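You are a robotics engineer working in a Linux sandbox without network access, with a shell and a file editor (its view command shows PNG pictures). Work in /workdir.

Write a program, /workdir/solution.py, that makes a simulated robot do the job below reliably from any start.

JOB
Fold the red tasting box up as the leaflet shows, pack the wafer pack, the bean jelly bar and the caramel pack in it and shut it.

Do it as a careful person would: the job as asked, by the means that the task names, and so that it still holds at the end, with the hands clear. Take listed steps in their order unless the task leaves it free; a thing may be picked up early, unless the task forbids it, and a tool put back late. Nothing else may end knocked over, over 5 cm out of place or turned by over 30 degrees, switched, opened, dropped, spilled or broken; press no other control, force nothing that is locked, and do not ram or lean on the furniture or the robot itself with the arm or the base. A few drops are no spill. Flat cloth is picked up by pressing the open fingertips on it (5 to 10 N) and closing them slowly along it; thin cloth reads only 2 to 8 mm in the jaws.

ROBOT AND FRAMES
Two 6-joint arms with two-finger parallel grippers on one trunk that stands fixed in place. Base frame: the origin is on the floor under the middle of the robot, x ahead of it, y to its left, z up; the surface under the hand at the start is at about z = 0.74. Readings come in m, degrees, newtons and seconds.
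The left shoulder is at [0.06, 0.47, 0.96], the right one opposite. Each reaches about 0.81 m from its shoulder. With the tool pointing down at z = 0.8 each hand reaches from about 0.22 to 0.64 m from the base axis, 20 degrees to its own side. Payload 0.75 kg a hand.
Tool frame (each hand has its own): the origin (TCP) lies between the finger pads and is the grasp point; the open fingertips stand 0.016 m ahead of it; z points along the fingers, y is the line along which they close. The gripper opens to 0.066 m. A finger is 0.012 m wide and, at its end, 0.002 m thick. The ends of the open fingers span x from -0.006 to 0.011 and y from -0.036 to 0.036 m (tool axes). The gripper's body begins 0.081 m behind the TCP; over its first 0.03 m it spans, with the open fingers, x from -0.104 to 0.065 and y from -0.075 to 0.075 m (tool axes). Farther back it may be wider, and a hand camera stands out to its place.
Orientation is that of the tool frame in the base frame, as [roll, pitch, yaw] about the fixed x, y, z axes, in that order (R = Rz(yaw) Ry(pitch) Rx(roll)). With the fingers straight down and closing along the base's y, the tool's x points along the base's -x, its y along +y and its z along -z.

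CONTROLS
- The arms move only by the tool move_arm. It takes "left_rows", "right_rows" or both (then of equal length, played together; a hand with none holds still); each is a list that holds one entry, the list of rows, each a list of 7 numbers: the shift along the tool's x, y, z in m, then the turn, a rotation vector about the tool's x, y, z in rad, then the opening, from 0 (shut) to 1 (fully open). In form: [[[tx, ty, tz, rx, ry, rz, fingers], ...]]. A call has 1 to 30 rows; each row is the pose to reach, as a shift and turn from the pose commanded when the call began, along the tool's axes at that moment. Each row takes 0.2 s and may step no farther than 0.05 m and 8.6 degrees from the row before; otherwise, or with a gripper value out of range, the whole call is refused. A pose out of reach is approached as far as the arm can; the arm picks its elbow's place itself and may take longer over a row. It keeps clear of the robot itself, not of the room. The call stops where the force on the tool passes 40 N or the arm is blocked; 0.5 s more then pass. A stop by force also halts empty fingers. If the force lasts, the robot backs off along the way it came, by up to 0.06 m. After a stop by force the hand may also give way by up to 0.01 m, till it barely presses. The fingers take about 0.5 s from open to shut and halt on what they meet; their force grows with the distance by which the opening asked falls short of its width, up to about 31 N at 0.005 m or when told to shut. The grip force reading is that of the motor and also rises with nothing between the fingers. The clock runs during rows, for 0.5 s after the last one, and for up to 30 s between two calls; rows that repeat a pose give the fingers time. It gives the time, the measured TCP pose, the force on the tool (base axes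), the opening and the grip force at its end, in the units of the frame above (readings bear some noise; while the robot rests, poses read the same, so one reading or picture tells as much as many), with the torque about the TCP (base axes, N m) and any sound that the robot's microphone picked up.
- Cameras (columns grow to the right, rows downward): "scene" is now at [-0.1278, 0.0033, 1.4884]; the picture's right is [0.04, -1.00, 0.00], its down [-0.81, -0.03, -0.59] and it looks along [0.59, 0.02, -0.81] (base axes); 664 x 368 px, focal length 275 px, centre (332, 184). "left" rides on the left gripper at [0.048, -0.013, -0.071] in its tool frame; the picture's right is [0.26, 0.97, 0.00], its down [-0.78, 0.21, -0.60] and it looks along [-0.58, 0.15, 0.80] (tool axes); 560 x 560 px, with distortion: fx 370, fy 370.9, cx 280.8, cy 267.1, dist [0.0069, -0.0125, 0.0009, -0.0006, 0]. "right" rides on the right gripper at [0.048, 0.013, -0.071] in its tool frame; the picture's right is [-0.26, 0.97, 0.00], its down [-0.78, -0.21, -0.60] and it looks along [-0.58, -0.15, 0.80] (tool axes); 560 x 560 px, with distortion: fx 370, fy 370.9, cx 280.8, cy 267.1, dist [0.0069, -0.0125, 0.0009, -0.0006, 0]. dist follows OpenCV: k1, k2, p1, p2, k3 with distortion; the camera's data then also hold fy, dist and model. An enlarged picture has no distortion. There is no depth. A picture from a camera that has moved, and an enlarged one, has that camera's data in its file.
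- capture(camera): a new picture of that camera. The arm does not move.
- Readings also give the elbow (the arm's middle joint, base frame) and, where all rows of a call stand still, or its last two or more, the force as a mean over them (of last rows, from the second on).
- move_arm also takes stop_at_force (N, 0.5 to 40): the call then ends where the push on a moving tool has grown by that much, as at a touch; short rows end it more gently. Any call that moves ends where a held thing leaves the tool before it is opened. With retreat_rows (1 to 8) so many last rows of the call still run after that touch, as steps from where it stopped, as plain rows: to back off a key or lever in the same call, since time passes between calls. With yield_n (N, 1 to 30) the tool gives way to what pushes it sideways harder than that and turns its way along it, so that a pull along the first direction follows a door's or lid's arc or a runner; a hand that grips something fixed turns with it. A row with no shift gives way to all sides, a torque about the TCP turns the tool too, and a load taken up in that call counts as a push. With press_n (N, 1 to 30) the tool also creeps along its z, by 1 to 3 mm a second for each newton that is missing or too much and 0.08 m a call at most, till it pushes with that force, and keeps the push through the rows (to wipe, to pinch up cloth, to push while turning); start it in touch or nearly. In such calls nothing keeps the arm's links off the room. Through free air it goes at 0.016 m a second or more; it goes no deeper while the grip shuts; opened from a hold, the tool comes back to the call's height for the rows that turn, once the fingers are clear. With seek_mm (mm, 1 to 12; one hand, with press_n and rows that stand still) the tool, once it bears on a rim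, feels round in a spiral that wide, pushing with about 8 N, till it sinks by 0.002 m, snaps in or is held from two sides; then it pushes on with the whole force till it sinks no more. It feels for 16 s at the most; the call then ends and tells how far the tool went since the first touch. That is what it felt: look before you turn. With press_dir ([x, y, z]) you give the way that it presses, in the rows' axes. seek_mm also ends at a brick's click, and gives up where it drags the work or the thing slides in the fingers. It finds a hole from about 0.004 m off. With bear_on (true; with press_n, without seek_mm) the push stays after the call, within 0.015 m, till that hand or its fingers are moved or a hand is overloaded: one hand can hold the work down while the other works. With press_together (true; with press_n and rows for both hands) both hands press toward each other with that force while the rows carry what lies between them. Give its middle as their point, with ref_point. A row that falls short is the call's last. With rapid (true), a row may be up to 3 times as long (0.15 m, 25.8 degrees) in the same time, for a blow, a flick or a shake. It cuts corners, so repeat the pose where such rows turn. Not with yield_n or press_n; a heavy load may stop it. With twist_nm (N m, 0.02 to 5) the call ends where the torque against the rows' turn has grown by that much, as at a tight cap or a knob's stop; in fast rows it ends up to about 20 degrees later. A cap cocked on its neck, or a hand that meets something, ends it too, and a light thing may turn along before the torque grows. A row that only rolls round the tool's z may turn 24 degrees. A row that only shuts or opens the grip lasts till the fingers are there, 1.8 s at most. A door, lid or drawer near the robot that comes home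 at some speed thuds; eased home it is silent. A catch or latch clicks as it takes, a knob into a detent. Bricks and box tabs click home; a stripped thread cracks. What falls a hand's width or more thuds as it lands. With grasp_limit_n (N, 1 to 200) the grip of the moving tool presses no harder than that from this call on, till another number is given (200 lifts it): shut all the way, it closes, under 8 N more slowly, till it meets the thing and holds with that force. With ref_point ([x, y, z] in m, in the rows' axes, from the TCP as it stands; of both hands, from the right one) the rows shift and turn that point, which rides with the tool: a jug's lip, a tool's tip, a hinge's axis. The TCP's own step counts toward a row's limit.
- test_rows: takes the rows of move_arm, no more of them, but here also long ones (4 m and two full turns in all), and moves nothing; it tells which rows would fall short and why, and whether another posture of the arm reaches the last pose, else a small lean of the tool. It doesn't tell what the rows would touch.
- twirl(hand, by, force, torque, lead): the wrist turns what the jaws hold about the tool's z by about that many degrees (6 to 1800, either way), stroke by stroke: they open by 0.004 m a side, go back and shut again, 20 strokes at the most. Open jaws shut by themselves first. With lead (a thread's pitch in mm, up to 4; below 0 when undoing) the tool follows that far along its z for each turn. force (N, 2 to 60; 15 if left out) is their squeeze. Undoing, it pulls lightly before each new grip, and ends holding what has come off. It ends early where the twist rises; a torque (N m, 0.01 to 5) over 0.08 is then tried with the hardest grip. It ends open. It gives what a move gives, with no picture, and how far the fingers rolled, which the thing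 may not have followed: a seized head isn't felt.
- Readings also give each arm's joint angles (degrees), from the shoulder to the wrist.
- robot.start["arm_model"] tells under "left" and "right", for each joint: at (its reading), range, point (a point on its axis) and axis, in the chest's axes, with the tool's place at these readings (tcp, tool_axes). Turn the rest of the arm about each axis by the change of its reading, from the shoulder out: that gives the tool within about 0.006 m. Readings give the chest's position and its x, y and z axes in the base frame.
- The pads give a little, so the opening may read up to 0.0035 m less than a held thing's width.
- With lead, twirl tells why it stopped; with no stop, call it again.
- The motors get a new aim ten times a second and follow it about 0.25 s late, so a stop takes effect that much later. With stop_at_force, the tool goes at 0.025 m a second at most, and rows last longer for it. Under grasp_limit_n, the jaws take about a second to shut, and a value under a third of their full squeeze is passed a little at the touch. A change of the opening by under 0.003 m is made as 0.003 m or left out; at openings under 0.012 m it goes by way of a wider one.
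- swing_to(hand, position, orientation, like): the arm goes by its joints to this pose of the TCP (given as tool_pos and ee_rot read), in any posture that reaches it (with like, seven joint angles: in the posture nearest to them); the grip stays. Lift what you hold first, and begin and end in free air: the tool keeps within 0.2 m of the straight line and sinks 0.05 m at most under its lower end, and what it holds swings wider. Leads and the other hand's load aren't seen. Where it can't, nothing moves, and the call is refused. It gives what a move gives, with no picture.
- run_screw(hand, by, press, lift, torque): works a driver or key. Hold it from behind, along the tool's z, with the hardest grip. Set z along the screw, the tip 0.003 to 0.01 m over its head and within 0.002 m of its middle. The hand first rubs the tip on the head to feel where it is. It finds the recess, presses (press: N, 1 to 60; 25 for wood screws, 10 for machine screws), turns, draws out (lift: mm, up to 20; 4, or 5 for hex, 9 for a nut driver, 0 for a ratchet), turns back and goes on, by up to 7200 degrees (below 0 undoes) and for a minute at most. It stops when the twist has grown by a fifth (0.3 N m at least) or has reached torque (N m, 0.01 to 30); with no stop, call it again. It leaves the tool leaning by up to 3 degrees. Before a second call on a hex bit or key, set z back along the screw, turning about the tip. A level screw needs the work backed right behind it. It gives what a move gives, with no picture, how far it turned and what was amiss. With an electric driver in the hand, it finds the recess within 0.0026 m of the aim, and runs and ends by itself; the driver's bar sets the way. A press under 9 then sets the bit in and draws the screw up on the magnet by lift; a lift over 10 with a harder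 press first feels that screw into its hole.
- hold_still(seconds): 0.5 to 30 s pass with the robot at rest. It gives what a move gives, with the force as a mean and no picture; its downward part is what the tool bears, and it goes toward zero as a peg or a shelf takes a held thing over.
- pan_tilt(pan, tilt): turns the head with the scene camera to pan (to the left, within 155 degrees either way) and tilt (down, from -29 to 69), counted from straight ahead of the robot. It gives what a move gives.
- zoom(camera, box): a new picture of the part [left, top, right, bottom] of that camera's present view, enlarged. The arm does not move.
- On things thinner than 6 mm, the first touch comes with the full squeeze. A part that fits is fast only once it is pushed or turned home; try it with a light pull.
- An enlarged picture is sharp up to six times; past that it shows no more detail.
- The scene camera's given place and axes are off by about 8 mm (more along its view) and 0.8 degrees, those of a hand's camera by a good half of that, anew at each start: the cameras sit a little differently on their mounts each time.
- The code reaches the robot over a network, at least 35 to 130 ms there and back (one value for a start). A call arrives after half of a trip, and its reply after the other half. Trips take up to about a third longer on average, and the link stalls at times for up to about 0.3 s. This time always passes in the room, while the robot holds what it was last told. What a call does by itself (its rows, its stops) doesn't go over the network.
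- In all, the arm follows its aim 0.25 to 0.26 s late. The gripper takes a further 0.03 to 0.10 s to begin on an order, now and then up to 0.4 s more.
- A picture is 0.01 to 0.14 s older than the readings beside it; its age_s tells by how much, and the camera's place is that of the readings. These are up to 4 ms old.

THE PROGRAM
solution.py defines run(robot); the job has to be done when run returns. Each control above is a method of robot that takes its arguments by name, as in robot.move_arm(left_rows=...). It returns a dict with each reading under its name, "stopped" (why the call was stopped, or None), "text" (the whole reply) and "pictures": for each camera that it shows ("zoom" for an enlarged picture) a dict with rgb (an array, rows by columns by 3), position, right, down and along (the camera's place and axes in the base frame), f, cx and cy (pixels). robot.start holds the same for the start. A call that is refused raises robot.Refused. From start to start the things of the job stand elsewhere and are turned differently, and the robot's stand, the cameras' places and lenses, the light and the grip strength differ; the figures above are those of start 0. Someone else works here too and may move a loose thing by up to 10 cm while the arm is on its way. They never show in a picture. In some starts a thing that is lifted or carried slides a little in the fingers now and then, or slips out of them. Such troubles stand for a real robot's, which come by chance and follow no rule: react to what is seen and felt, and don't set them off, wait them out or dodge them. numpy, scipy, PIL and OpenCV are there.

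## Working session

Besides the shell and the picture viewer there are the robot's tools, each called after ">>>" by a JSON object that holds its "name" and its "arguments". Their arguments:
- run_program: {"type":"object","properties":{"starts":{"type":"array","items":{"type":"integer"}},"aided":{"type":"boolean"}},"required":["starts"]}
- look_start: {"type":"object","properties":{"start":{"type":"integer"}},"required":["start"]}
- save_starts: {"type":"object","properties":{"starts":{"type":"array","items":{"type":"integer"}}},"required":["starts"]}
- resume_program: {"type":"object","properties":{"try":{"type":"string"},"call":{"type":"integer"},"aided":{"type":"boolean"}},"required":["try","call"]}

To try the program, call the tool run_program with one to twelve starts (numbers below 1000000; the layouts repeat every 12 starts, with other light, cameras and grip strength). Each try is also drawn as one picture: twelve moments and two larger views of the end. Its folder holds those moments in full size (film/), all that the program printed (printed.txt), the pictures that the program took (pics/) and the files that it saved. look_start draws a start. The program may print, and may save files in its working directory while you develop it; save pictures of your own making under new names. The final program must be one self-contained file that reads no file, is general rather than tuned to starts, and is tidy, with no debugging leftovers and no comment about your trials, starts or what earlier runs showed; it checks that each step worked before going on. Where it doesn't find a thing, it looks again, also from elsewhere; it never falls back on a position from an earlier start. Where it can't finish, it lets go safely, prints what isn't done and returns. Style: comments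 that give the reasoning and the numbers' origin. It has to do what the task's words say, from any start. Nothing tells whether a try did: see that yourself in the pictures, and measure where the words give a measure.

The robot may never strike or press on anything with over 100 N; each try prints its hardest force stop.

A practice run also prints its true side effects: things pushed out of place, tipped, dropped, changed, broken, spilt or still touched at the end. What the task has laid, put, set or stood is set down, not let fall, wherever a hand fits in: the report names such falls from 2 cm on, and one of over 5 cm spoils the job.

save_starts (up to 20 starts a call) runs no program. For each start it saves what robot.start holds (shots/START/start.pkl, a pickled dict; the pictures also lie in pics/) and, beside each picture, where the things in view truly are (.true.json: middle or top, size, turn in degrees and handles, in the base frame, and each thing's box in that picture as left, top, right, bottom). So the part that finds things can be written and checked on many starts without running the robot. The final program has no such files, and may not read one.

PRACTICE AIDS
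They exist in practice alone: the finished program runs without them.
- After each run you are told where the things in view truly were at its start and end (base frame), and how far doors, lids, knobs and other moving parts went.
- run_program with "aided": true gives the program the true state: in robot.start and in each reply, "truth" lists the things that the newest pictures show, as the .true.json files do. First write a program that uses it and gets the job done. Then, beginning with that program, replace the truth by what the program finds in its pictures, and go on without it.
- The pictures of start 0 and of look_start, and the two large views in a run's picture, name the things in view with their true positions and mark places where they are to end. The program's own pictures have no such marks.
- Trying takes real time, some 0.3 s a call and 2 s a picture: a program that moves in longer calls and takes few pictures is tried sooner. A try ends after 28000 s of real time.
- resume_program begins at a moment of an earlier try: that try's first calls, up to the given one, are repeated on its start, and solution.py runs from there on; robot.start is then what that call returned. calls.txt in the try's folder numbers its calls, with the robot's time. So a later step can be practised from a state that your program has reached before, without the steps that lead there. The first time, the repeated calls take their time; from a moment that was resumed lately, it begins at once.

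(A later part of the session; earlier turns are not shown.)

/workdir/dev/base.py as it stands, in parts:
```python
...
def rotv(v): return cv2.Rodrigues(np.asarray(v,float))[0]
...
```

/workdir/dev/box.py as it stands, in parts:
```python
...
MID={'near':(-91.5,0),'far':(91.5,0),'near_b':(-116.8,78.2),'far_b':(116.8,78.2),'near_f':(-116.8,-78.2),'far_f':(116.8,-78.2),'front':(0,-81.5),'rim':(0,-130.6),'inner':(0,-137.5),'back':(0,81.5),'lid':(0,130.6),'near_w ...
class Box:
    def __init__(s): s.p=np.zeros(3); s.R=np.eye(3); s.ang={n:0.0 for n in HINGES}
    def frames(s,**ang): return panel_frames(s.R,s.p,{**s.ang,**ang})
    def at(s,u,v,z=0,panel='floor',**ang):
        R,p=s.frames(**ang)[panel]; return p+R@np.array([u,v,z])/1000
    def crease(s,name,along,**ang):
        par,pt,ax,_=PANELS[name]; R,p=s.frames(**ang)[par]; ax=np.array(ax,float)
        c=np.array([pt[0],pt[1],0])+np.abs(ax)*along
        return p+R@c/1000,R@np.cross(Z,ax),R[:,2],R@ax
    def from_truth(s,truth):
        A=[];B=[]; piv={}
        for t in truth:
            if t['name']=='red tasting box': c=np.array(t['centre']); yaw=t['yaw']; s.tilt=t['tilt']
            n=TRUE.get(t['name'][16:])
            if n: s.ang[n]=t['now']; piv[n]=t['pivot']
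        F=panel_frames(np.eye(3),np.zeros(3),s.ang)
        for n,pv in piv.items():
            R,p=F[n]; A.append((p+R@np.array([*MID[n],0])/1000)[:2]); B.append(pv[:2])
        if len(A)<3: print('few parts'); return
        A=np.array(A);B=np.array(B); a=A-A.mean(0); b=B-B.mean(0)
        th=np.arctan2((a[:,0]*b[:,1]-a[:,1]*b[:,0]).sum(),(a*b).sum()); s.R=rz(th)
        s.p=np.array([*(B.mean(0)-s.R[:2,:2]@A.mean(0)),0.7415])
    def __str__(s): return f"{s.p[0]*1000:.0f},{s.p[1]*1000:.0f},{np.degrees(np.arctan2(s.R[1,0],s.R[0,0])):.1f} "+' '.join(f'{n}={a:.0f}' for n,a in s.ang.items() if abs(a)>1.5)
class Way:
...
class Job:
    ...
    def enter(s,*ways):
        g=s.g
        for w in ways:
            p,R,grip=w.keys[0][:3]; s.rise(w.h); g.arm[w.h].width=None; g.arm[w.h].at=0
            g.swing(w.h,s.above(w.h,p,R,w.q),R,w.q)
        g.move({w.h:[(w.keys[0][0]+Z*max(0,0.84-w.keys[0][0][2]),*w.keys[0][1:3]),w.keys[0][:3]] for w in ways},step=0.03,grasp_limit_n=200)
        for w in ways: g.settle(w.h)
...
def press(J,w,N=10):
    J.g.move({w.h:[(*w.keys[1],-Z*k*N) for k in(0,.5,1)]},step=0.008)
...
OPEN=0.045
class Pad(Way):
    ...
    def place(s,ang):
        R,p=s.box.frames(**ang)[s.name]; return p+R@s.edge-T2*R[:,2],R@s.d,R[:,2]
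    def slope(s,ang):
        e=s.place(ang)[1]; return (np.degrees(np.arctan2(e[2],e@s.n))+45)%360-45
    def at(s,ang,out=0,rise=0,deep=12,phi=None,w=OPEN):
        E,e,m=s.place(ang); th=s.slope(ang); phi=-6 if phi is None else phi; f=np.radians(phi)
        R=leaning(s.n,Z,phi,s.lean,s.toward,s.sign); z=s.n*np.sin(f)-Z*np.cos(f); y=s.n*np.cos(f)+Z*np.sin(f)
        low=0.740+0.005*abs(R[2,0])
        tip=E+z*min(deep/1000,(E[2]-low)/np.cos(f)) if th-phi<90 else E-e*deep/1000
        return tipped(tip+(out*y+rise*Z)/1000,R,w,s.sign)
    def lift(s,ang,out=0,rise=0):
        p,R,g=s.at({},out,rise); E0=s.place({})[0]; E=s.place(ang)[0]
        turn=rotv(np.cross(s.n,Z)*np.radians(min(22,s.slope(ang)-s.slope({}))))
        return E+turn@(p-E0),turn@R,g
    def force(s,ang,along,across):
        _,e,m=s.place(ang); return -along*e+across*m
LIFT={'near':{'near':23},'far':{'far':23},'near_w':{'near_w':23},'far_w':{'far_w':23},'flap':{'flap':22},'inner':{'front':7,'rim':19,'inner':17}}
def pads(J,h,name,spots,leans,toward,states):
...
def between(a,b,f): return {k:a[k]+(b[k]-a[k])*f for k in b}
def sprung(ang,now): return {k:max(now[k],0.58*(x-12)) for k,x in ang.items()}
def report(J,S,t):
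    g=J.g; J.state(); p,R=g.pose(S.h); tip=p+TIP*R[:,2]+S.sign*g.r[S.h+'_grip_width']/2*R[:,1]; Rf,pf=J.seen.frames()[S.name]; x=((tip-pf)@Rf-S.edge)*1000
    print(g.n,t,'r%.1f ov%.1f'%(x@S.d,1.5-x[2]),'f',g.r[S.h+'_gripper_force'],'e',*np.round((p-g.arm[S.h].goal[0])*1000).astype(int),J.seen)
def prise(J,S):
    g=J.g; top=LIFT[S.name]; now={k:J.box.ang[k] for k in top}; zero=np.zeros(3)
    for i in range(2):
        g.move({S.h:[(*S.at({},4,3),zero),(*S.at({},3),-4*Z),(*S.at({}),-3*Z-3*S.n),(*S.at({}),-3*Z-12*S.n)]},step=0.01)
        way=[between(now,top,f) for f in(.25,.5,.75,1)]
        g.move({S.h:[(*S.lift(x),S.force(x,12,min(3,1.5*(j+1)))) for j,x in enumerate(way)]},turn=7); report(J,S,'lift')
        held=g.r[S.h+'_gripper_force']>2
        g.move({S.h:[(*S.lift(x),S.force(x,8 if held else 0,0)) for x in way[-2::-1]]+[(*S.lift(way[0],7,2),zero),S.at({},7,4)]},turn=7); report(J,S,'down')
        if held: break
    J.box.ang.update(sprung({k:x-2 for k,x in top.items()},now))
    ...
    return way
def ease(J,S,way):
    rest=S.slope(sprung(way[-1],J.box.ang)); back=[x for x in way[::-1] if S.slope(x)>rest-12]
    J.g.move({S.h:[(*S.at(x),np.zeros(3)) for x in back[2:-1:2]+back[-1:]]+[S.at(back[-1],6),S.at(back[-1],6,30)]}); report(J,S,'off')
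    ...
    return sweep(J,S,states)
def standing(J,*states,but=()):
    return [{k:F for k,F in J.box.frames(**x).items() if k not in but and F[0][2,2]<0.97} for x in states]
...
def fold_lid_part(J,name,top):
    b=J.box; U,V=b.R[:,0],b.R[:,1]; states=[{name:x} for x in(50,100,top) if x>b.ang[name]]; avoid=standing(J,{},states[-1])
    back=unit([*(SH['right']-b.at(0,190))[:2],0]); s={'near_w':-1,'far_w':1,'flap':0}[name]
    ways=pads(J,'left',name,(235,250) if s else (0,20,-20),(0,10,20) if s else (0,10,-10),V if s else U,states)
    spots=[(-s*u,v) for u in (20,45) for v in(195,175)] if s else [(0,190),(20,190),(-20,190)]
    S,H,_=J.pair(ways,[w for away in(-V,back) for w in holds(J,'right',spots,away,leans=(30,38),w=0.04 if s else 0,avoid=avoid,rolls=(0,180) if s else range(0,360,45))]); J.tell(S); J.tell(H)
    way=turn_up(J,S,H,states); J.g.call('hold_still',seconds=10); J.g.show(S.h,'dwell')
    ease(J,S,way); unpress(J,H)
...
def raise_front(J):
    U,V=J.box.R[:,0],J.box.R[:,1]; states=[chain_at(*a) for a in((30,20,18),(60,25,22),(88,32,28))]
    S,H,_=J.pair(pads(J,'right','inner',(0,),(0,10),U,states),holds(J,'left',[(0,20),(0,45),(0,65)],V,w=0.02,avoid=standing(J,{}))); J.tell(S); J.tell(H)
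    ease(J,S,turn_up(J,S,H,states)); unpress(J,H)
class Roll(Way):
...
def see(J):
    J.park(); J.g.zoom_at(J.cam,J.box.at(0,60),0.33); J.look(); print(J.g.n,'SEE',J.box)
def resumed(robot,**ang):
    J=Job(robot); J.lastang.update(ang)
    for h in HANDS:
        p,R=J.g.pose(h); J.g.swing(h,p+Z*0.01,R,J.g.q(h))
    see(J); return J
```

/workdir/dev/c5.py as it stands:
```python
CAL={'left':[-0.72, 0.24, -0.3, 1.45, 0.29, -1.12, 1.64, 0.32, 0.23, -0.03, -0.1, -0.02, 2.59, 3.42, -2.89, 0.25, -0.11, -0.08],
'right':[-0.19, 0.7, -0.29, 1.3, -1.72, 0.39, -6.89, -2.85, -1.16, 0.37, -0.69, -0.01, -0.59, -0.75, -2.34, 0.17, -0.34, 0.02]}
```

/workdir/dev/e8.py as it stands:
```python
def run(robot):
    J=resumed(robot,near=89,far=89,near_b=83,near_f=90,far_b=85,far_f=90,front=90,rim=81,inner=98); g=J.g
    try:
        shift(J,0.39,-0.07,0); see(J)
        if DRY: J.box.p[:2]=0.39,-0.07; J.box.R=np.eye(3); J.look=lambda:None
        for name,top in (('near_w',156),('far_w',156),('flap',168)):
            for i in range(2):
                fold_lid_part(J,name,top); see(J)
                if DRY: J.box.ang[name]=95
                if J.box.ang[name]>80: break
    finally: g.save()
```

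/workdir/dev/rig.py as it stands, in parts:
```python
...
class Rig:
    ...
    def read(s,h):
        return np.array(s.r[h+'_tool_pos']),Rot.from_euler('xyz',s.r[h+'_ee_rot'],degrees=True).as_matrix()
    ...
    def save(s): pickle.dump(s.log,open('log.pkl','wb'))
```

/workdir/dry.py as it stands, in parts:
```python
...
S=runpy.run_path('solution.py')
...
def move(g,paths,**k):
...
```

```bash
cd /workdir && python3 - <<'E'
s=open('dev/box.py').read()
s=s.replace("def at(s,ang,out=0,rise=0,deep=12,phi=None,w=OPEN):\n        E,e,m=s.place(ang); th=s.slope(ang);","def at(s,ang,out=0,rise=0,deep=12,phi=None):\n        E,e,m=s.place(ang); th=s.slope(ang); w=np.interp(th,(50,110),(OPEN,0.014));")
s=s.replace("(235,250) if s else (0,20,-20),","(235,250) if s else (0,),").replace("[(0,190),(20,190),(-20,190)]","[(0,190),(0,180)]")
open('dev/box.py','w').write(s)
E
./mk box.py c5.py e8.py && time python3 dry.py 5 042 32 | cut -c1-250 | tail -14
```

```text
PLAN right 0.7 ((-138, 0), (1, 0), -1) z [ 0.  0. -1.] x [ 0. -1. -0.]
PLAN gap 18 15
PLAN left 3.5 (235, 0) z [-0.3  0.  -1. ] x [ 0. -1.  0.]
PLAN right 10.4 (20, 175, 38, 0) z [ 0.   0.6 -0.8] x [0.  0.8 0.6]
PLAN gap 18 13
PLAN left 3.1 (235, 0) z [ 0.3  0.  -1. ] x [ 0. -1.  0.]
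PLAN right 8.9 (-20, 175, 38, 0) z [ 0.   0.6 -0.8] x [0.  0.8 0.6]
PLAN gap 15 21
PLAN left 4.5 (0, 10) z [-0.2  0.3 -0.9] x [-1.  -0.   0.2]
PLAN right 9.9 (0, 180, 38, 135) z [ 0.3  0.5 -0.8] x [ 0.3 -0.8 -0.4]
tight {}
left min [ -57.  -23.   55.  -22.   31. -154.] max [  1.  54. 127.  13.  80.   1.]
right min [  6. -21.  49.  -2.  22. -49.] max [ 66.  65. 125.  39.  78. 125.]
dry ok
real	0m5.229s
user	0m5.411s
sys	0m0.020s
```

>>> {"name": "resume_program", "arguments": {"try": "042_start5", "call": 299, "aided": true}}

```text
start 5: the program ran to its end; ended at 832 s after 142 calls; force stops 0; side effects: none; picture: runs/043_start5/film.png
truly, at the start (base frame, m): red tasting box middle [0.399, 0.015, 0.741], turned -6.0 degrees; wafer pack middle [0.604, -0.246, 0.75], turned 32.0 degrees; red tasting box inside top [0.399, 0.017, 0.743], turned -6.0 degrees; bean jelly bar middle [0.367, -0.227, 0.75], turned -24.0 degrees; caramel pack middle [0.348, 0.454, 0.749], turned -6.0 degrees; red tasting box inner wall middle [0.383, -0.146, 0.741], turned to 0.0 degrees (shut 90.0, open 0.0); red tasting box wall top middle [0.385, -0.118, 0.741], turned to -0.0 degrees (shut 90.0, open 0.0); red tasting box front wall middle [0.388, -0.091, 0.741], turned to -0.0 degrees (shut 90.0, open 0.0); red tasting box left front ear middle [0.273, -0.08, 0.741], turned to -0.0 degrees (shut 90.0, open 0.0); red tasting box right front ear middle [0.504, -0.104, 0.741], turned to -0.0 degrees (shut 90.0, open 0.0); red tasting box left back ear middle [0.295, 0.132, 0.741], turned to 0.0 degrees (shut 90.0, open 0.0); red tasting box back wall middle [0.41, 0.121, 0.741], turned to -0.0 degrees (shut 90.0, open 0.0); red tasting box left lid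 wing middle [0.316, 0.235, 0.741], turned to 0.0 degrees (shut 90.0, open 0.0); red tasting box lid middle [0.421, 0.221, 0.741], turned to 0.0 degrees (shut 90.0, open 0.0); red tasting box left side middle [0.284, 0.027, 0.741], turned to 0.0 degrees (shut 90.0, open 0.0); red tasting box right side middle [0.515, 0.003, 0.741], turned to 0.0 degrees (shut 90.0, open 0.0)
truly, at the end (base frame, m): red tasting box middle [0.37, -0.089, 0.742], turned -9.0 degrees; wafer pack middle [0.604, -0.246, 0.75], turned 32.0 degrees; red tasting box inside top [0.371, -0.088, 0.743], turned -9.0 degrees; bean jelly bar middle [0.367, -0.227, 0.75], turned -24.0 degrees; caramel pack middle [0.348, 0.454, 0.749], turned -6.0 degrees; short divider middle [0.307, -0.47, 0.762], turned -90.0 degrees; short divider middle [0.343, -0.47, 0.762], turned -90.0 degrees; short divider middle [0.379, -0.47, 0.762], turned -90.0 degrees; short divider stand middle [0.343, -0.47, 0.748], turned -90.0 degrees; clear cover middle [0.52, -0.47, 0.775], turned -90.0 degrees; red tasting box wall top middle [0.358, -0.167, 0.791], turned to 80.9 degrees (shut 90.0, open 0.0); red tasting box front wall middle [0.358, -0.17, 0.766], turned to 89.5 degrees (shut 90.0, open 0.0); red tasting box inner wall middle [0.359, -0.163, 0.767], turned to 98.2 degrees (shut 90.0, open 0.0); red tasting box lid flap middle [0.417, 0.211, 0.742], turned to 0.4 degrees (shut 90.0, open 0.0); long divider middle [0.317, -0.76, 0.762], turned -90.0 degrees; long divider middle [0.353, -0.76, 0.762], turned -90.0 degrees
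truly, parts that move: red tasting box inner wall turns from 90 (shut) to 0 (open) degrees: 0 at the start, 0 to 108.3 on the way, 98.2 at the end; red tasting box wall top turns from 90 (shut) to 0 (open) degrees: -0 at the start, -0 to 97.5 on the way, 80.9 at the end; red tasting box front wall turns from 90 (shut) to 0 (open) degrees: -0 at the start, -0 to 90.6 on the way, 89.5 at the end; red tasting box left front ear turns from 90 (shut) to 0 (open) degrees: -0 at the start, -0 to -0 on the way, -0 at the end; red tasting box right front ear turns from 90 (shut) to 0 (open) degrees: -0 at the start, -0 to -0 on the way, -0 at the end; red tasting box left back ear turns from 90 (shut) to 0 (open) degrees: 0 at the start, 0 to 82.9 on the way, 82.8 at the end; red tasting box back wall turns from 90 (shut) to 0 (open) degrees: -0 at the start, -0.1 to 0.6 on the way, -0 at the end; red tasting box left lid wing turns from 90 (shut) to 0 (open) degrees: 0 at the start, 0 to 14.8 on the way, 0.4 at the end
m=81 inner=98 far_w=4
110 [50] r-29.5 ov-15.9 f 0.1 e -9 -19 0 370,-85,-8.6 far=89 near=89 far_b=85 near_b=83 far_f=90 near_f=90 front=90 rim=81 inner=98 far_w=4
111 [100] r-55.2 ov-27.1 f 0.1 e -8 -15 1 370,-85,-8.6 far=89 near=89 far_b=85 near_b=83 far_f=90 near_f=90 front=90 rim=81 inner=98 far_w=4
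112 [168] r-62.6 ov-3.0 f 0.1 e -2 0 -3 370,-85,-8.6 far=89 near=89 far_b=85 near_b=83 far_f=90 near_f=90 front=90 rim=81 inner=98 far_w=4
113 dwell l e -1.0 -0.8 -3.3 r 0 0 0 F -5 4 2 w 14.1 0.1 370,-85,-8.5 far=89 near=89 far_b=85 near_b=83 far_f=90 near_f=90 front=90 rim=81 inner=98 far_w=4
114 off r-24.6 ov-54.8 f 0.0 e -1 -2 -1 370,-85,-8.5 far=89 near=89 far_b=85 near_b=83 far_f=90 near_f=90 front=90 rim=81 inner=98 far_w=4
120 SEE 371,-83,-8.7 far=89 near=89 far_b=85 near_b=83 far_f=90 near_f=90 front=90 rim=81 inner=98 far_w=4
PLAN gap 10 35
PLAN left 4.3 (0, 10) z [-0.1  0.3 -0.9] x [-1.   0.1  0.2]
PLAN right 5.3 (0, 190, 38, 225) z [ 0.3  0.5 -0.8] x [-0.9 -0.1 -0.4]
126 lift r-46.0 ov-15.0 f 0.2 e -25 -46 5 369,-90,-8.7 far=89 near=89 far_b=85 near_b=83 far_f=90 near_f=90 front=90 rim=81 inner=98 far_w=4
127 down r13.9 ov0.1 f 0.1 e 0 0 -1 369,-90,-8.7 far=89 near=89 far_b=85 near_b=83 far_f=90 near_f=90 front=90 rim=81 inner=98 far_w=4
129 lift r-46.0 ov-15.5 f 0.1 e -24 -47 5 369,-90,-8.7 far=89 near=89 far_b=85 near_b=83 far_f=90 near_f=90 front=90 rim=81 inner=98 far_w=4
130 down r14.3 ov-0.7 f 0.0 e 0 0 0 369,-90,-8.7 far=89 near=89 far_b=85 near_b=83 far_f=90 near_f=90 front=90 rim=81 inner=98 far_w=4
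131 touch r-0.6 ov1.4 f 5.8 e -3 -8 2 369,-90,-8.7 far=89 near=89 far_b=85 near_b=83 far_f=90 near_f=90 front=90 rim=81 inner=98 far_w=4
132 [50] r-26.8 ov-16.3 f 0.1 e -9 -18 1 369,-90,-8.7 far=89 near=89 far_b=85 near_b=83 far_f=90 near_f=90 front=90 rim=81 inner=98 far_w=4
133 [100] r-51.5 ov-28.4 f 0.1 e -7 -14 2 369,-90,-8.7 far=89 near=89 far_b=85 near_b=83 far_f=90 near_f=90 front=90 rim=81 inner=98 far_w=4
134 [168] r-60.0 ov-2.9 f 0.1 e -1 1 -3 369,-90,-8.7 far=89 near=89 far_b=85 near_b=83 far_f=90 near_f=90 front=90 rim=81 inner=98 far_w=4
135 dwell l e 0.4 0.9 -3.6 r 0 0 -1 F -8 8 2 w 14.5 0.0 369,-90,-8.7 far=89 near=89 far_b=85 near_b=83 far_f=90 near_f=90 front=90 rim=81 inner=98 far_w=4
136 off r-20.4 ov-53.9 f 0.1 e -1 -1 -1 369,-90,-8.7 far=89 near=89 far_b=85 near_b=83 far_f=90 near_f=90 front=90 rim=81 inner=98 far_w=4
142 SEE 371,-90,-8.8 far=89 near=89 far_b=85 near_b=83 far_f=90 near_f=90 front=90 rim=81 inner=98 far_w=4
```

```bash
cd /workdir && sed 's/far=89 near=89 far_b=85 near_b=83 far_f=90 near_f=90 front=90 rim=81 inner=98//' runs/043_start5/printed.txt | grep -v "\[1[05][06]\]\|dwell\| off \|\[168" | cut -c1-110 | head -70
```

```text
6 SEE 365,8,-0.7 
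PLAN right 0.7 ((-138, 0), (1, 0), -1) z [ 0.  0. -1.] x [ 0. -1. -0.]
12 shift r e -0.1 0.3 -0.1 r 0 0 0 F 5 11 -5 w 2.0 20.0 390,-71,-0.2 
16 SEE 389,-72,-0.2 
PLAN gap 18 15
PLAN left 3.6 (235, 0) z [-0.3  0.  -1. ] x [-0. -1.  0.]
PLAN right 10.0 (20, 175, 38, 0) z [ 0.   0.6 -0.8] x [0.  0.8 0.6]
22 lift r-1.4 ov-0.2 f 3.8 e 19 2 -2 382,-79,-6.3  near_w=14
23 down r24.9 ov-1.0 f 0.0 e 1 0 1 382,-80,-6.4 
24 touch r-1.4 ov-1.3 f 0.1 e 20 4 5 382,-80,-6.4 
25 [50] r-6.3 ov-19.6 f 0.0 e 10 1 3 382,-80,-6.4 
35 SEE 382,-79,-6.3 
PLAN gap 18 13
PLAN left 3.2 (235, 0) z [-0.3  0.  -1. ] x [-0.1 -1.   0. ]
PLAN right 9.0 (20, 175, 38, 0) z [ 0.1  0.6 -0.8] x [0.1 0.8 0.6]
41 lift r-24.7 ov-13.2 f 0.0 e 38 9 3 377,-83,-10.9 
42 down r21.1 ov-0.5 f 0.0 e -1 -3 1 378,-84,-10.5 
44 lift r-1.4 ov-0.1 f 4.2 e 18 3 -1 376,-84,-11.7  near_w=15
45 down r23.1 ov-1.9 f 0.1 e 0 -3 1 376,-84,-11.7 
46 touch r-2.6 ov-1.8 f 0.1 e 19 -1 5 376,-84,-11.7 
47 [50] r-7.6 ov-20.6 f 0.0 e 9 -2 4 376,-84,-11.7 
57 SEE 375,-82,-11.7 
PLAN gap 20 15
PLAN left 11.5 (250, 20) z [ 0.2 -0.4 -0.9] x [-0.3 -0.9  0.3]
PLAN right 3.4 (-20, 195, 30, 180) z [ 0.3  0.4 -0.9] x [-0.5 -0.7 -0.5]
63 lift r-6.9 ov-11.1 f 0.0 e -9 2 -1 373,-84,-10.7 
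64 down r16.1 ov-2.5 f 0.0 e 2 -2 1 373,-84,-10.7 
66 lift r-8.4 ov-10.6 f 0.1 e -12 0 -2 373,-84,-10.3 
67 down r16.4 ov-1.9 f 0.0 e 1 0 1 373,-84,-10.3 
68 touch r1.3 ov1.9 f 1.1 e -6 0 1 373,-84,-10.3 
69 [50] r-13.5 ov-10.3 f 0.0 e -8 -5 -6 374,-84,-9.8 
79 SEE 375,-83,-9.9 
PLAN gap 20 14
PLAN left 6.7 (235, 10) z [ 0.2 -0.2 -0.9] x [-0.2 -1.   0.2]
PLAN right 7.1 (-20, 195, 38, 0) z [ 0.1  0.6 -0.8] x [0.1 0.8 0.6]
85 lift r0.4 ov2.4 f 4.8 e -8 5 -1 370,-81,-8.8  far_w=19
86 down r15.1 ov2.9 f 0.0 e -1 0 -1 370,-81,-8.8  far_w=3
87 touch r-0.0 ov4.2 f 3.1 e -9 -2 1 370,-81,-8.8  far_w=3
88 [50] r-15.9 ov-8.5 f 0.0 e -13 -5 -6 371,-81,-8.3  far_w=4
98 SEE 371,-80,-8.5  far_w=4
PLAN gap 10 35
PLAN left 4.3 (0, 10) z [-0.1  0.3 -1. ] x [-1.   0.1  0.2]
PLAN right 5.0 (0, 190, 38, 225) z [ 0.3  0.5 -0.8] x [-0.9 -0.1 -0.4]
104 lift r-49.8 ov-15.2 f 0.1 e -24 -48 6 369,-85,-8.6  far_w=4
105 down r11.6 ov-0.3 f 0.0 e 1 -1 0 370,-85,-8.5  far_w=4
107 lift r-49.4 ov-15.2 f 0.1 e -24 -48 6 370,-85,-8.6  far_w=4
108 down r12.3 ov1.4 f 0.1 e 0 0 -2 370,-85,-8.6  far_w=4
109 touch r-0.4 ov1.6 f 6.7 e 0 -6 2 370,-85,-8.6  far_w=4
110 [50] r-29.5 ov-15.9 f 0.1 e -9 -19 0 370,-85,-8.6  far_w=4
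120 SEE 371,-83,-8.7  far_w=4
PLAN gap 10 35
PLAN left 4.3 (0, 10) z [-0.1  0.3 -0.9] x [-1.   0.1  0.2]
PLAN right 5.3 (0, 190, 38, 225) z [ 0.3  0.5 -0.8] x [-0.9 -0.1 -0.4]
126 lift r-46.0 ov-15.0 f 0.2 e -25 -46 5 369,-90,-8.7  far_w=4
127 down r13.9 ov0.1 f 0.1 e 0 0 -1 369,-90,-8.7  far_w=4
129 lift r-46.0 ov-15.5 f 0.1 e -24 -47 5 369,-90,-8.7  far_w=4
130 down r14.3 ov-0.7 f 0.0 e 0 0 0 369,-90,-8.7  far_w=4
131 touch r-0.6 ov1.4 f 5.8 e -3 -8 2 369,-90,-8.7  far_w=4
132 [50] r-26.8 ov-16.3 f 0.1 e -9 -18 1 369,-90,-8.7  far_w=4
142 SEE 371,-90,-8.8  far_w=4
```

```bash
cd /workdir
python3 - <<'E'
s=open('dev/box.py').read()
i=s.index("def prise("); j=s.index("def standing(")
s=s[:i]+'''def braced(J,S,H,way,**k):
    way=[x if len(x)>3 else (*x,np.zeros(3)) for x in way]
    return J.g.move({S.h:way,H.h:[(*H.keys[1],-H.N*Z-0.55*x[3]*[1,1,0]) for x in way]},**k)
def prise(J,S,H,N=17):
    g=J.g; top=LIFT[S.name]; now={k:J.box.ang[k] for k in top}; zero=np.zeros(3)
    for i in range(2):
        braced(J,S,H,[S.at({},4,3),(*S.at({},3),-5*Z),(*S.at({}),-4*Z-3*S.n),(*S.at({}),-4*Z-10*S.n),(*S.at({}),-4*Z-N*S.n)],step=0.01); report(J,S,'load')
        way=[between(now,top,f) for f in(.25,.5,.75,1)]
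        braced(J,S,H,[(*S.lift(x),S.force(x,N,min(3,1.5*(j+1)))) for j,x in enumerate(way)],turn=8); report(J,S,'lift')
        held=g.r[S.h+'_gripper_force']>2
        braced(J,S,H,[(*S.lift(x),S.force(x,n if held else 0,0)) for x,n in zip(way[-2::-1],(12,8,3))]+[S.lift(way[0],7,2),S.at({},7,4)],turn=8); report(J,S,'down')
        if held: break
    J.box.ang.update(sprung({k:x-4 for k,x in top.items()},now))
def sweep(J,S,H,states):
    g=J.g; now={k:J.box.ang[k] for k in states[0]}; way=[]; N=np.interp(S.slope({}),(8,20,60),(14,7,2))
    braced(J,S,H,[S.at({},6),(*S.at({},3),-3*Z*(S.slope({})<12)),(*S.at({}),-N*S.n)],step=0.01); report(J,S,'touch')
    for a,b in zip([now]+states,states):
        n=1+int(abs(S.slope(b)-S.slope(a))/11); part=[between(a,b,(j+1)/n) for j in range(n)]; way+=part
        braced(J,S,H,[(*S.at(x),S.force(x,np.interp(S.slope(x),(20,70),(N,0)),3.5)) for x in part]); report(J,S,[round(x) for x in b.values()])
    return way
def ease(J,S,H,way):
    rest=S.slope(sprung(way[-1],J.box.ang)); back=[x for x in way[::-1] if S.slope(x)>rest-12]
    braced(J,S,H,[S.at(x) for x in back[2:-1:2]+back[-1:]]+[S.at(back[-1],6),S.at(back[-1],6,30)]); report(J,S,'off')
def turn_up(J,S,H,states):
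    flat=S.place({})[0][2]<0.744
    J.enter(H,S); H.N=22 if flat else 16; press(J,H,H.N); J.g.arm[S.h].at=S.sign
    if flat: prise(J,S,H)
    return sweep(J,S,H,states)
'''+s[j:]
s=s.replace("ease(J,S,way)","ease(J,S,H,way)").replace("ease(J,S,turn_up","ease(J,S,H,turn_up")
s=s.replace("LIFT={'near':{'near':23},'far':{'far':23},'near_w':{'near_w':23},'far_w':{'far_w':23},'flap':{'flap':22},","LIFT={'near':{'near':30},'far':{'far':30},'near_w':{'near_w':30},'far_w':{'far_w':30},'flap':{'flap':30},")
s=s.replace("turn=rotv(np.cross(s.n,Z)*np.radians(min(22,s.slope(ang)-s.slope({}))))","turn=rotv(np.cross(s.n,Z)*np.radians(0.7*min(30,s.slope(ang)-s.slope({}))))")
s=s.replace("return f\"{s.p[0]*1000:.0f},{s.p[1]*1000:.0f},{np.degrees(np.arctan2(s.R[1,0],s.R[0,0])):.1f} \"+' '.join(f'{n}={a:.0f}' for n,a in s.ang.items() if abs(a)>1.5)","return f\"{s.p[0]*1000:.0f},{s.p[1]*1000:.0f},{np.degrees(np.arctan2(s.R[1,0],s.R[0,0])):.1f} \"+' '.join(f'{n}={a:.0f}' for n,a in s.ang.items() if abs(a-QUIET.get(n,0))>1.5)")
s=s.replace("class Box:","QUIET={}\nclass Box:").replace("J=Job(robot); J.lastang.update(ang)","J=Job(robot); J.lastang.update(ang); QUIET.update(ang)")
s=s.replace("(0,10,20) if s else (0,10,-10)","(0,8) if s else (0,)")
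open('dev/box.py','w').write(s)
E
cat > dev/e8.py <<'E'
def run(robot):
    J=resumed(robot,near=89,far=89,near_b=83,near_f=90,far_b=85,far_f=90,front=90,rim=81,inner=98); g=J.g
    try:
        for name,top in (('near_w',156),('far_w',156),('flap',168)):
            fold_lid_part(J,name,top); see(J)
            if DRY: J.box.ang[name]=95
    finally: g.save()
E
./mk box.py c5.py e8.py && python3 dry.py 5 043 16 | cut -c1-150 | tail -24
```

```text
PLAN gap 18 15
PLAN left 3.5 (235, 0) z [-0.3  0.  -1. ] x [-0. -1. -0.]
PLAN right 10.0 (20, 175, 38, 0) z [ 0.   0.6 -0.8] x [0.  0.8 0.6]
PLAN gap 18 13
PLAN left 3.0 (235, 0) z [ 0.3 -0.  -1. ] x [-0. -1.  0.]
PLAN right 8.9 (-20, 175, 38, 0) z [ 0.   0.6 -0.8] x [0.  0.8 0.6]
PLAN gap 9 37
PLAN left 1.2 (0, 0) z [ 0.   0.3 -1. ] x [-1.  0.  0.]
PLAN right 7.9 (0, 180, 38, 180) z [ 0.   0.6 -0.8] x [-0.  -0.8 -0.6]
tight {(63, 'hands'): 6, (65, 'hands'): 6}
left min [ -58.  -22.   55.  -17.   30. -154.] max [  1.  54. 127.  14.  81.   1.]
right min [  6. -21.  51.  -2.  34. -62.] max [ 57.  65. 125.  39.  78. 125.]
dry ok
```

>>> {"name": "resume_program", "arguments": {"try": "043_start5", "call": 315, "aided": true}}

```text
start 5: the program ran to its end; ended at 706 s after 68 calls; force stops 1, the hardest at 40 N; side effects: none; picture: runs/044_start5/film.png
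truly, at the start (base frame, m): red tasting box middle [0.399, 0.015, 0.741], turned -6.0 degrees; wafer pack middle [0.604, -0.246, 0.75], turned 32.0 degrees; red tasting box inside top [0.399, 0.017, 0.743], turned -6.0 degrees; bean jelly bar middle [0.367, -0.227, 0.75], turned -24.0 degrees; caramel pack middle [0.348, 0.454, 0.749], turned -6.0 degrees; red tasting box inner wall middle [0.383, -0.146, 0.741], turned to 0.0 degrees (shut 90.0, open 0.0); red tasting box wall top middle [0.385, -0.118, 0.741], turned to -0.0 degrees (shut 90.0, open 0.0); red tasting box front wall middle [0.388, -0.091, 0.741], turned to -0.0 degrees (shut 90.0, open 0.0); red tasting box left front ear middle [0.273, -0.08, 0.741], turned to -0.0 degrees (shut 90.0, open 0.0); red tasting box right front ear middle [0.504, -0.104, 0.741], turned to -0.0 degrees (shut 90.0, open 0.0); red tasting box left back ear middle [0.295, 0.132, 0.741], turned to 0.0 degrees (shut 90.0, open 0.0); red tasting box back wall middle [0.41, 0.121, 0.741], turned to -0.0 degrees (shut 90.0, open 0.0); red tasting box left lid wing middle [0.316, 0.235, 0.741], turned to 0.0 degrees (shut 90.0, open 0.0); red tasting box lid middle [0.421, 0.221, 0.741], turned to 0.0 degrees (shut 90.0, open 0.0); red tasting box left side middle [0.284, 0.027, 0.741], turned to 0.0 degrees (shut 90.0, open 0.0); red tasting box right side middle [0.515, 0.003, 0.741], turned to 0.0 degrees (shut 90.0, open 0.0)
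truly, at the end (base frame, m): red tasting box middle [0.39, -0.101, 0.742], turned -1.0 degrees; wafer pack middle [0.604, -0.246, 0.75], turned 32.0 degrees; red tasting box inside top [0.39, -0.1, 0.743], turned -1.0 degrees; bean jelly bar middle [0.367, -0.227, 0.75], turned -24.0 degrees; caramel pack middle [0.348, 0.454, 0.749], turned -6.0 degrees; short divider middle [0.307, -0.47, 0.762], turned -90.0 degrees; short divider middle [0.343, -0.47, 0.762], turned -90.0 degrees; short divider middle [0.379, -0.47, 0.762], turned -90.0 degrees; short divider stand middle [0.343, -0.47, 0.748], turned -90.0 degrees; clear cover middle [0.52, -0.47, 0.775], turned -90.0 degrees; red tasting box wall top middle [0.388, -0.18, 0.791], turned to 80.9 degrees (shut 90.0, open 0.0); red tasting box front wall middle [0.388, -0.183, 0.766], turned to 89.5 degrees (shut 90.0, open 0.0); red tasting box inner wall middle [0.388, -0.176, 0.767], turned to 98.2 degrees (shut 90.0, open 0.0); red tasting box lid flap middle [0.397, 0.202, 0.742], turned to 1.5 degrees (shut 90.0, open 0.0); long divider middle [0.317, -0.76, 0.762], turned -90.0 degrees; long divider middle [0.353, -0.76, 0.762], turned -90.0 degrees
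truly, parts that move: red tasting box inner wall turns from 90 (shut) to 0 (open) degrees: 0 at the start, 0 to 98.3 on the way, 98.2 at the end; red tasting box wall top turns from 90 (shut) to 0 (open) degrees: -0 at the start, -0 to 80.9 on the way, 80.9 at the end; red tasting box front wall turns from 90 (shut) to 0 (open) degrees: -0 at the start, -0 to 89.5 on the way, 89.5 at the end; red tasting box left front ear turns from 90 (shut) to 0 (open) degrees: -0 at the start, -0 to -0 on the way, -0 at the end; red tasting box right front ear turns from 90 (shut) to 0 (open) degrees: -0 at the start, -0 to -0 on the way, -0 at the end; red tasting box left back ear turns from 90 (shut) to 0 (open) degrees: 0 at the start, 0 to 82.9 on the way, 82.8 at the end; red tasting box back wall turns from 90 (shut) to 0 (open) degrees: -0 at the start, -0.3 to 0.1 on the way, -0 at the end; red tasting box left lid wing turns from 90 (shut) to 0 (open) degrees: 0 at the start, 0 to 12.2 on the way, 1.4 at the end
5 SEE 389,-72,-0.2 
PLAN gap 18 15
PLAN left 3.5 (235, 0) z [-0.3  0.  -1. ] x [-0. -1. -0.]
PLAN right 10.0 (20, 175, 38, 0) z [ 0.   0.6 -0.8] x [0.  0.8 0.6]
10 load r-2.2 ov2.6 f 10.2 e 14 4 2 379,-80,-5.3 
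11 lift r-41.4 ov-12.6 f 0.1 e 54 21 -2 373,-79,-7.8 
12 down r21.4 ov-0.5 f 0.0 e 1 -1 0 373,-79,-7.7 
13 load r-1.6 ov1.0 f 8.3 e 20 5 3 371,-79,-8.9 
14 lift r-1.0 ov0.2 f 6.9 e 22 10 -7 366,-77,-11.5 near_w=12
15 down r28.1 ov-0.5 f 0.0 e 1 -1 1 366,-77,-11.5 
16 touch r-0.6 ov1.1 f 6.0 e 24 8 3 366,-77,-11.5 
17 [50] r-6.4 ov-17.0 f 0.0 e 15 4 1 366,-77,-11.5 
18 [100] r-30.0 ov-28.7 f 0.0 e 9 2 2 366,-77,-11.5 
19 [156] r-42.6 ov-9.8 f 0.1 e 0 1 -2 366,-77,-11.5 
20 dwell l e 1.8 0.6 -1.7 r 0 0 0 F -2 2 2 w 14.3 0.0 367,-77,-11.5 
21 off r-5.1 ov-56.8 f 0.0 e 1 -1 1 367,-76,-11.5 
27 SEE 368,-73,-11.7 
PLAN gap 26 15
PLAN left 7.4 (250, 8) z [ 0.2 -0.2 -1. ] x [-0.2 -1.   0.1]
PLAN right 7.1 (-20, 195, 38, 0) z [ 0.1  0.6 -0.8] x [0.2 0.8 0.6]
32 load r-0.5 ov2.4 f 9.9 e -5 6 1 371,-74,-9.9 
STOPPED 33 stopped in row 4 (left hand): the force on the tool passed its limit at 40 N (the readings are from after the stop); the commanded pose is now the measured one
33 lift r-14.2 ov-4.6 f 0.0 e 0 0 0 378,-73,-7.4 
34 down r24.5 ov-11.5 f 0.1 e 7 -3 10 377,-75,-7.4 
35 load r-0.1 ov2.2 f 6.5 e -13 -4 2 379,-75,-6.2 
36 lift r-30.3 ov-6.7 f 0.0 e -33 -15 -9 384,-78,-6.0 
37 down r24.9 ov-11.1 f 0.0 e 7 -3 10 382,-79,-6.0 
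38 touch r0.5 ov1.4 f 6.1 e -10 -5 2 383,-79,-5.4 
39 [50] r-12.9 ov-16.9 f 0.0 e -11 -12 1 383,-79,-5.1 
40 [100] r-34.6 ov-29.5 f 0.0 e -3 -5 2 383,-79,-5.1 
41 [156] r-49.0 ov-12.0 f 0.1 e 4 0 0 383,-79,-5.1 
42 dwell l e 3.9 -0.2 2.1 r 0 0 0 F 8 -4 -3 w 14.7 0.0 383,-79,-5.1 
43 off r-7.7 ov-62.3 f 0.0 e 6 -3 6 383,-79,-5.2 
49 SEE 381,-77,-4.7 
PLAN gap 11 31
PLAN left 1.1 (0, 0) z [ 0.   0.2 -1. ] x [-1.   0.1  0. ]
PLAN right 10.4 (0, 180, 38, 135) z [ 0.3  0.5 -0.8] x [ 0.3 -0.8 -0.4]
54 load r-1.0 ov4.2 f 9.0 e -6 -20 3 387,-96,-2.4 flap=4
55 lift r-0.8 ov4.4 f 7.5 e -8 -19 -7 390,-100,-1.3 flap=16
56 down r30.4 ov4.1 f 0.0 e 1 0 -1 389,-101,-1.2 flap=3
57 touch r-0.7 ov2.9 f 7.4 e -10 -23 4 389,-101,-1.2 flap=3
58 [50] r-8.9 ov-16.0 f 0.0 e -9 -17 1 389,-101,-1.2 
59 [100] r-31.0 ov-27.9 f 0.0 e -5 -11 2 389,-101,-1.2 
60 [168] r-41.3 ov-4.1 f 0.0 e -1 3 -2 389,-101,-1.2 
61 dwell l e -0.0 1.3 -1.9 r 0 0 -1 F -3 3 2 w 14.0 0.1 390,-102,-1.2 
62 off r-2.5 ov-55.6 f 0.1 e 0 0 1 390,-102,-1.2 
68 SEE 390,-102,-1.3
```

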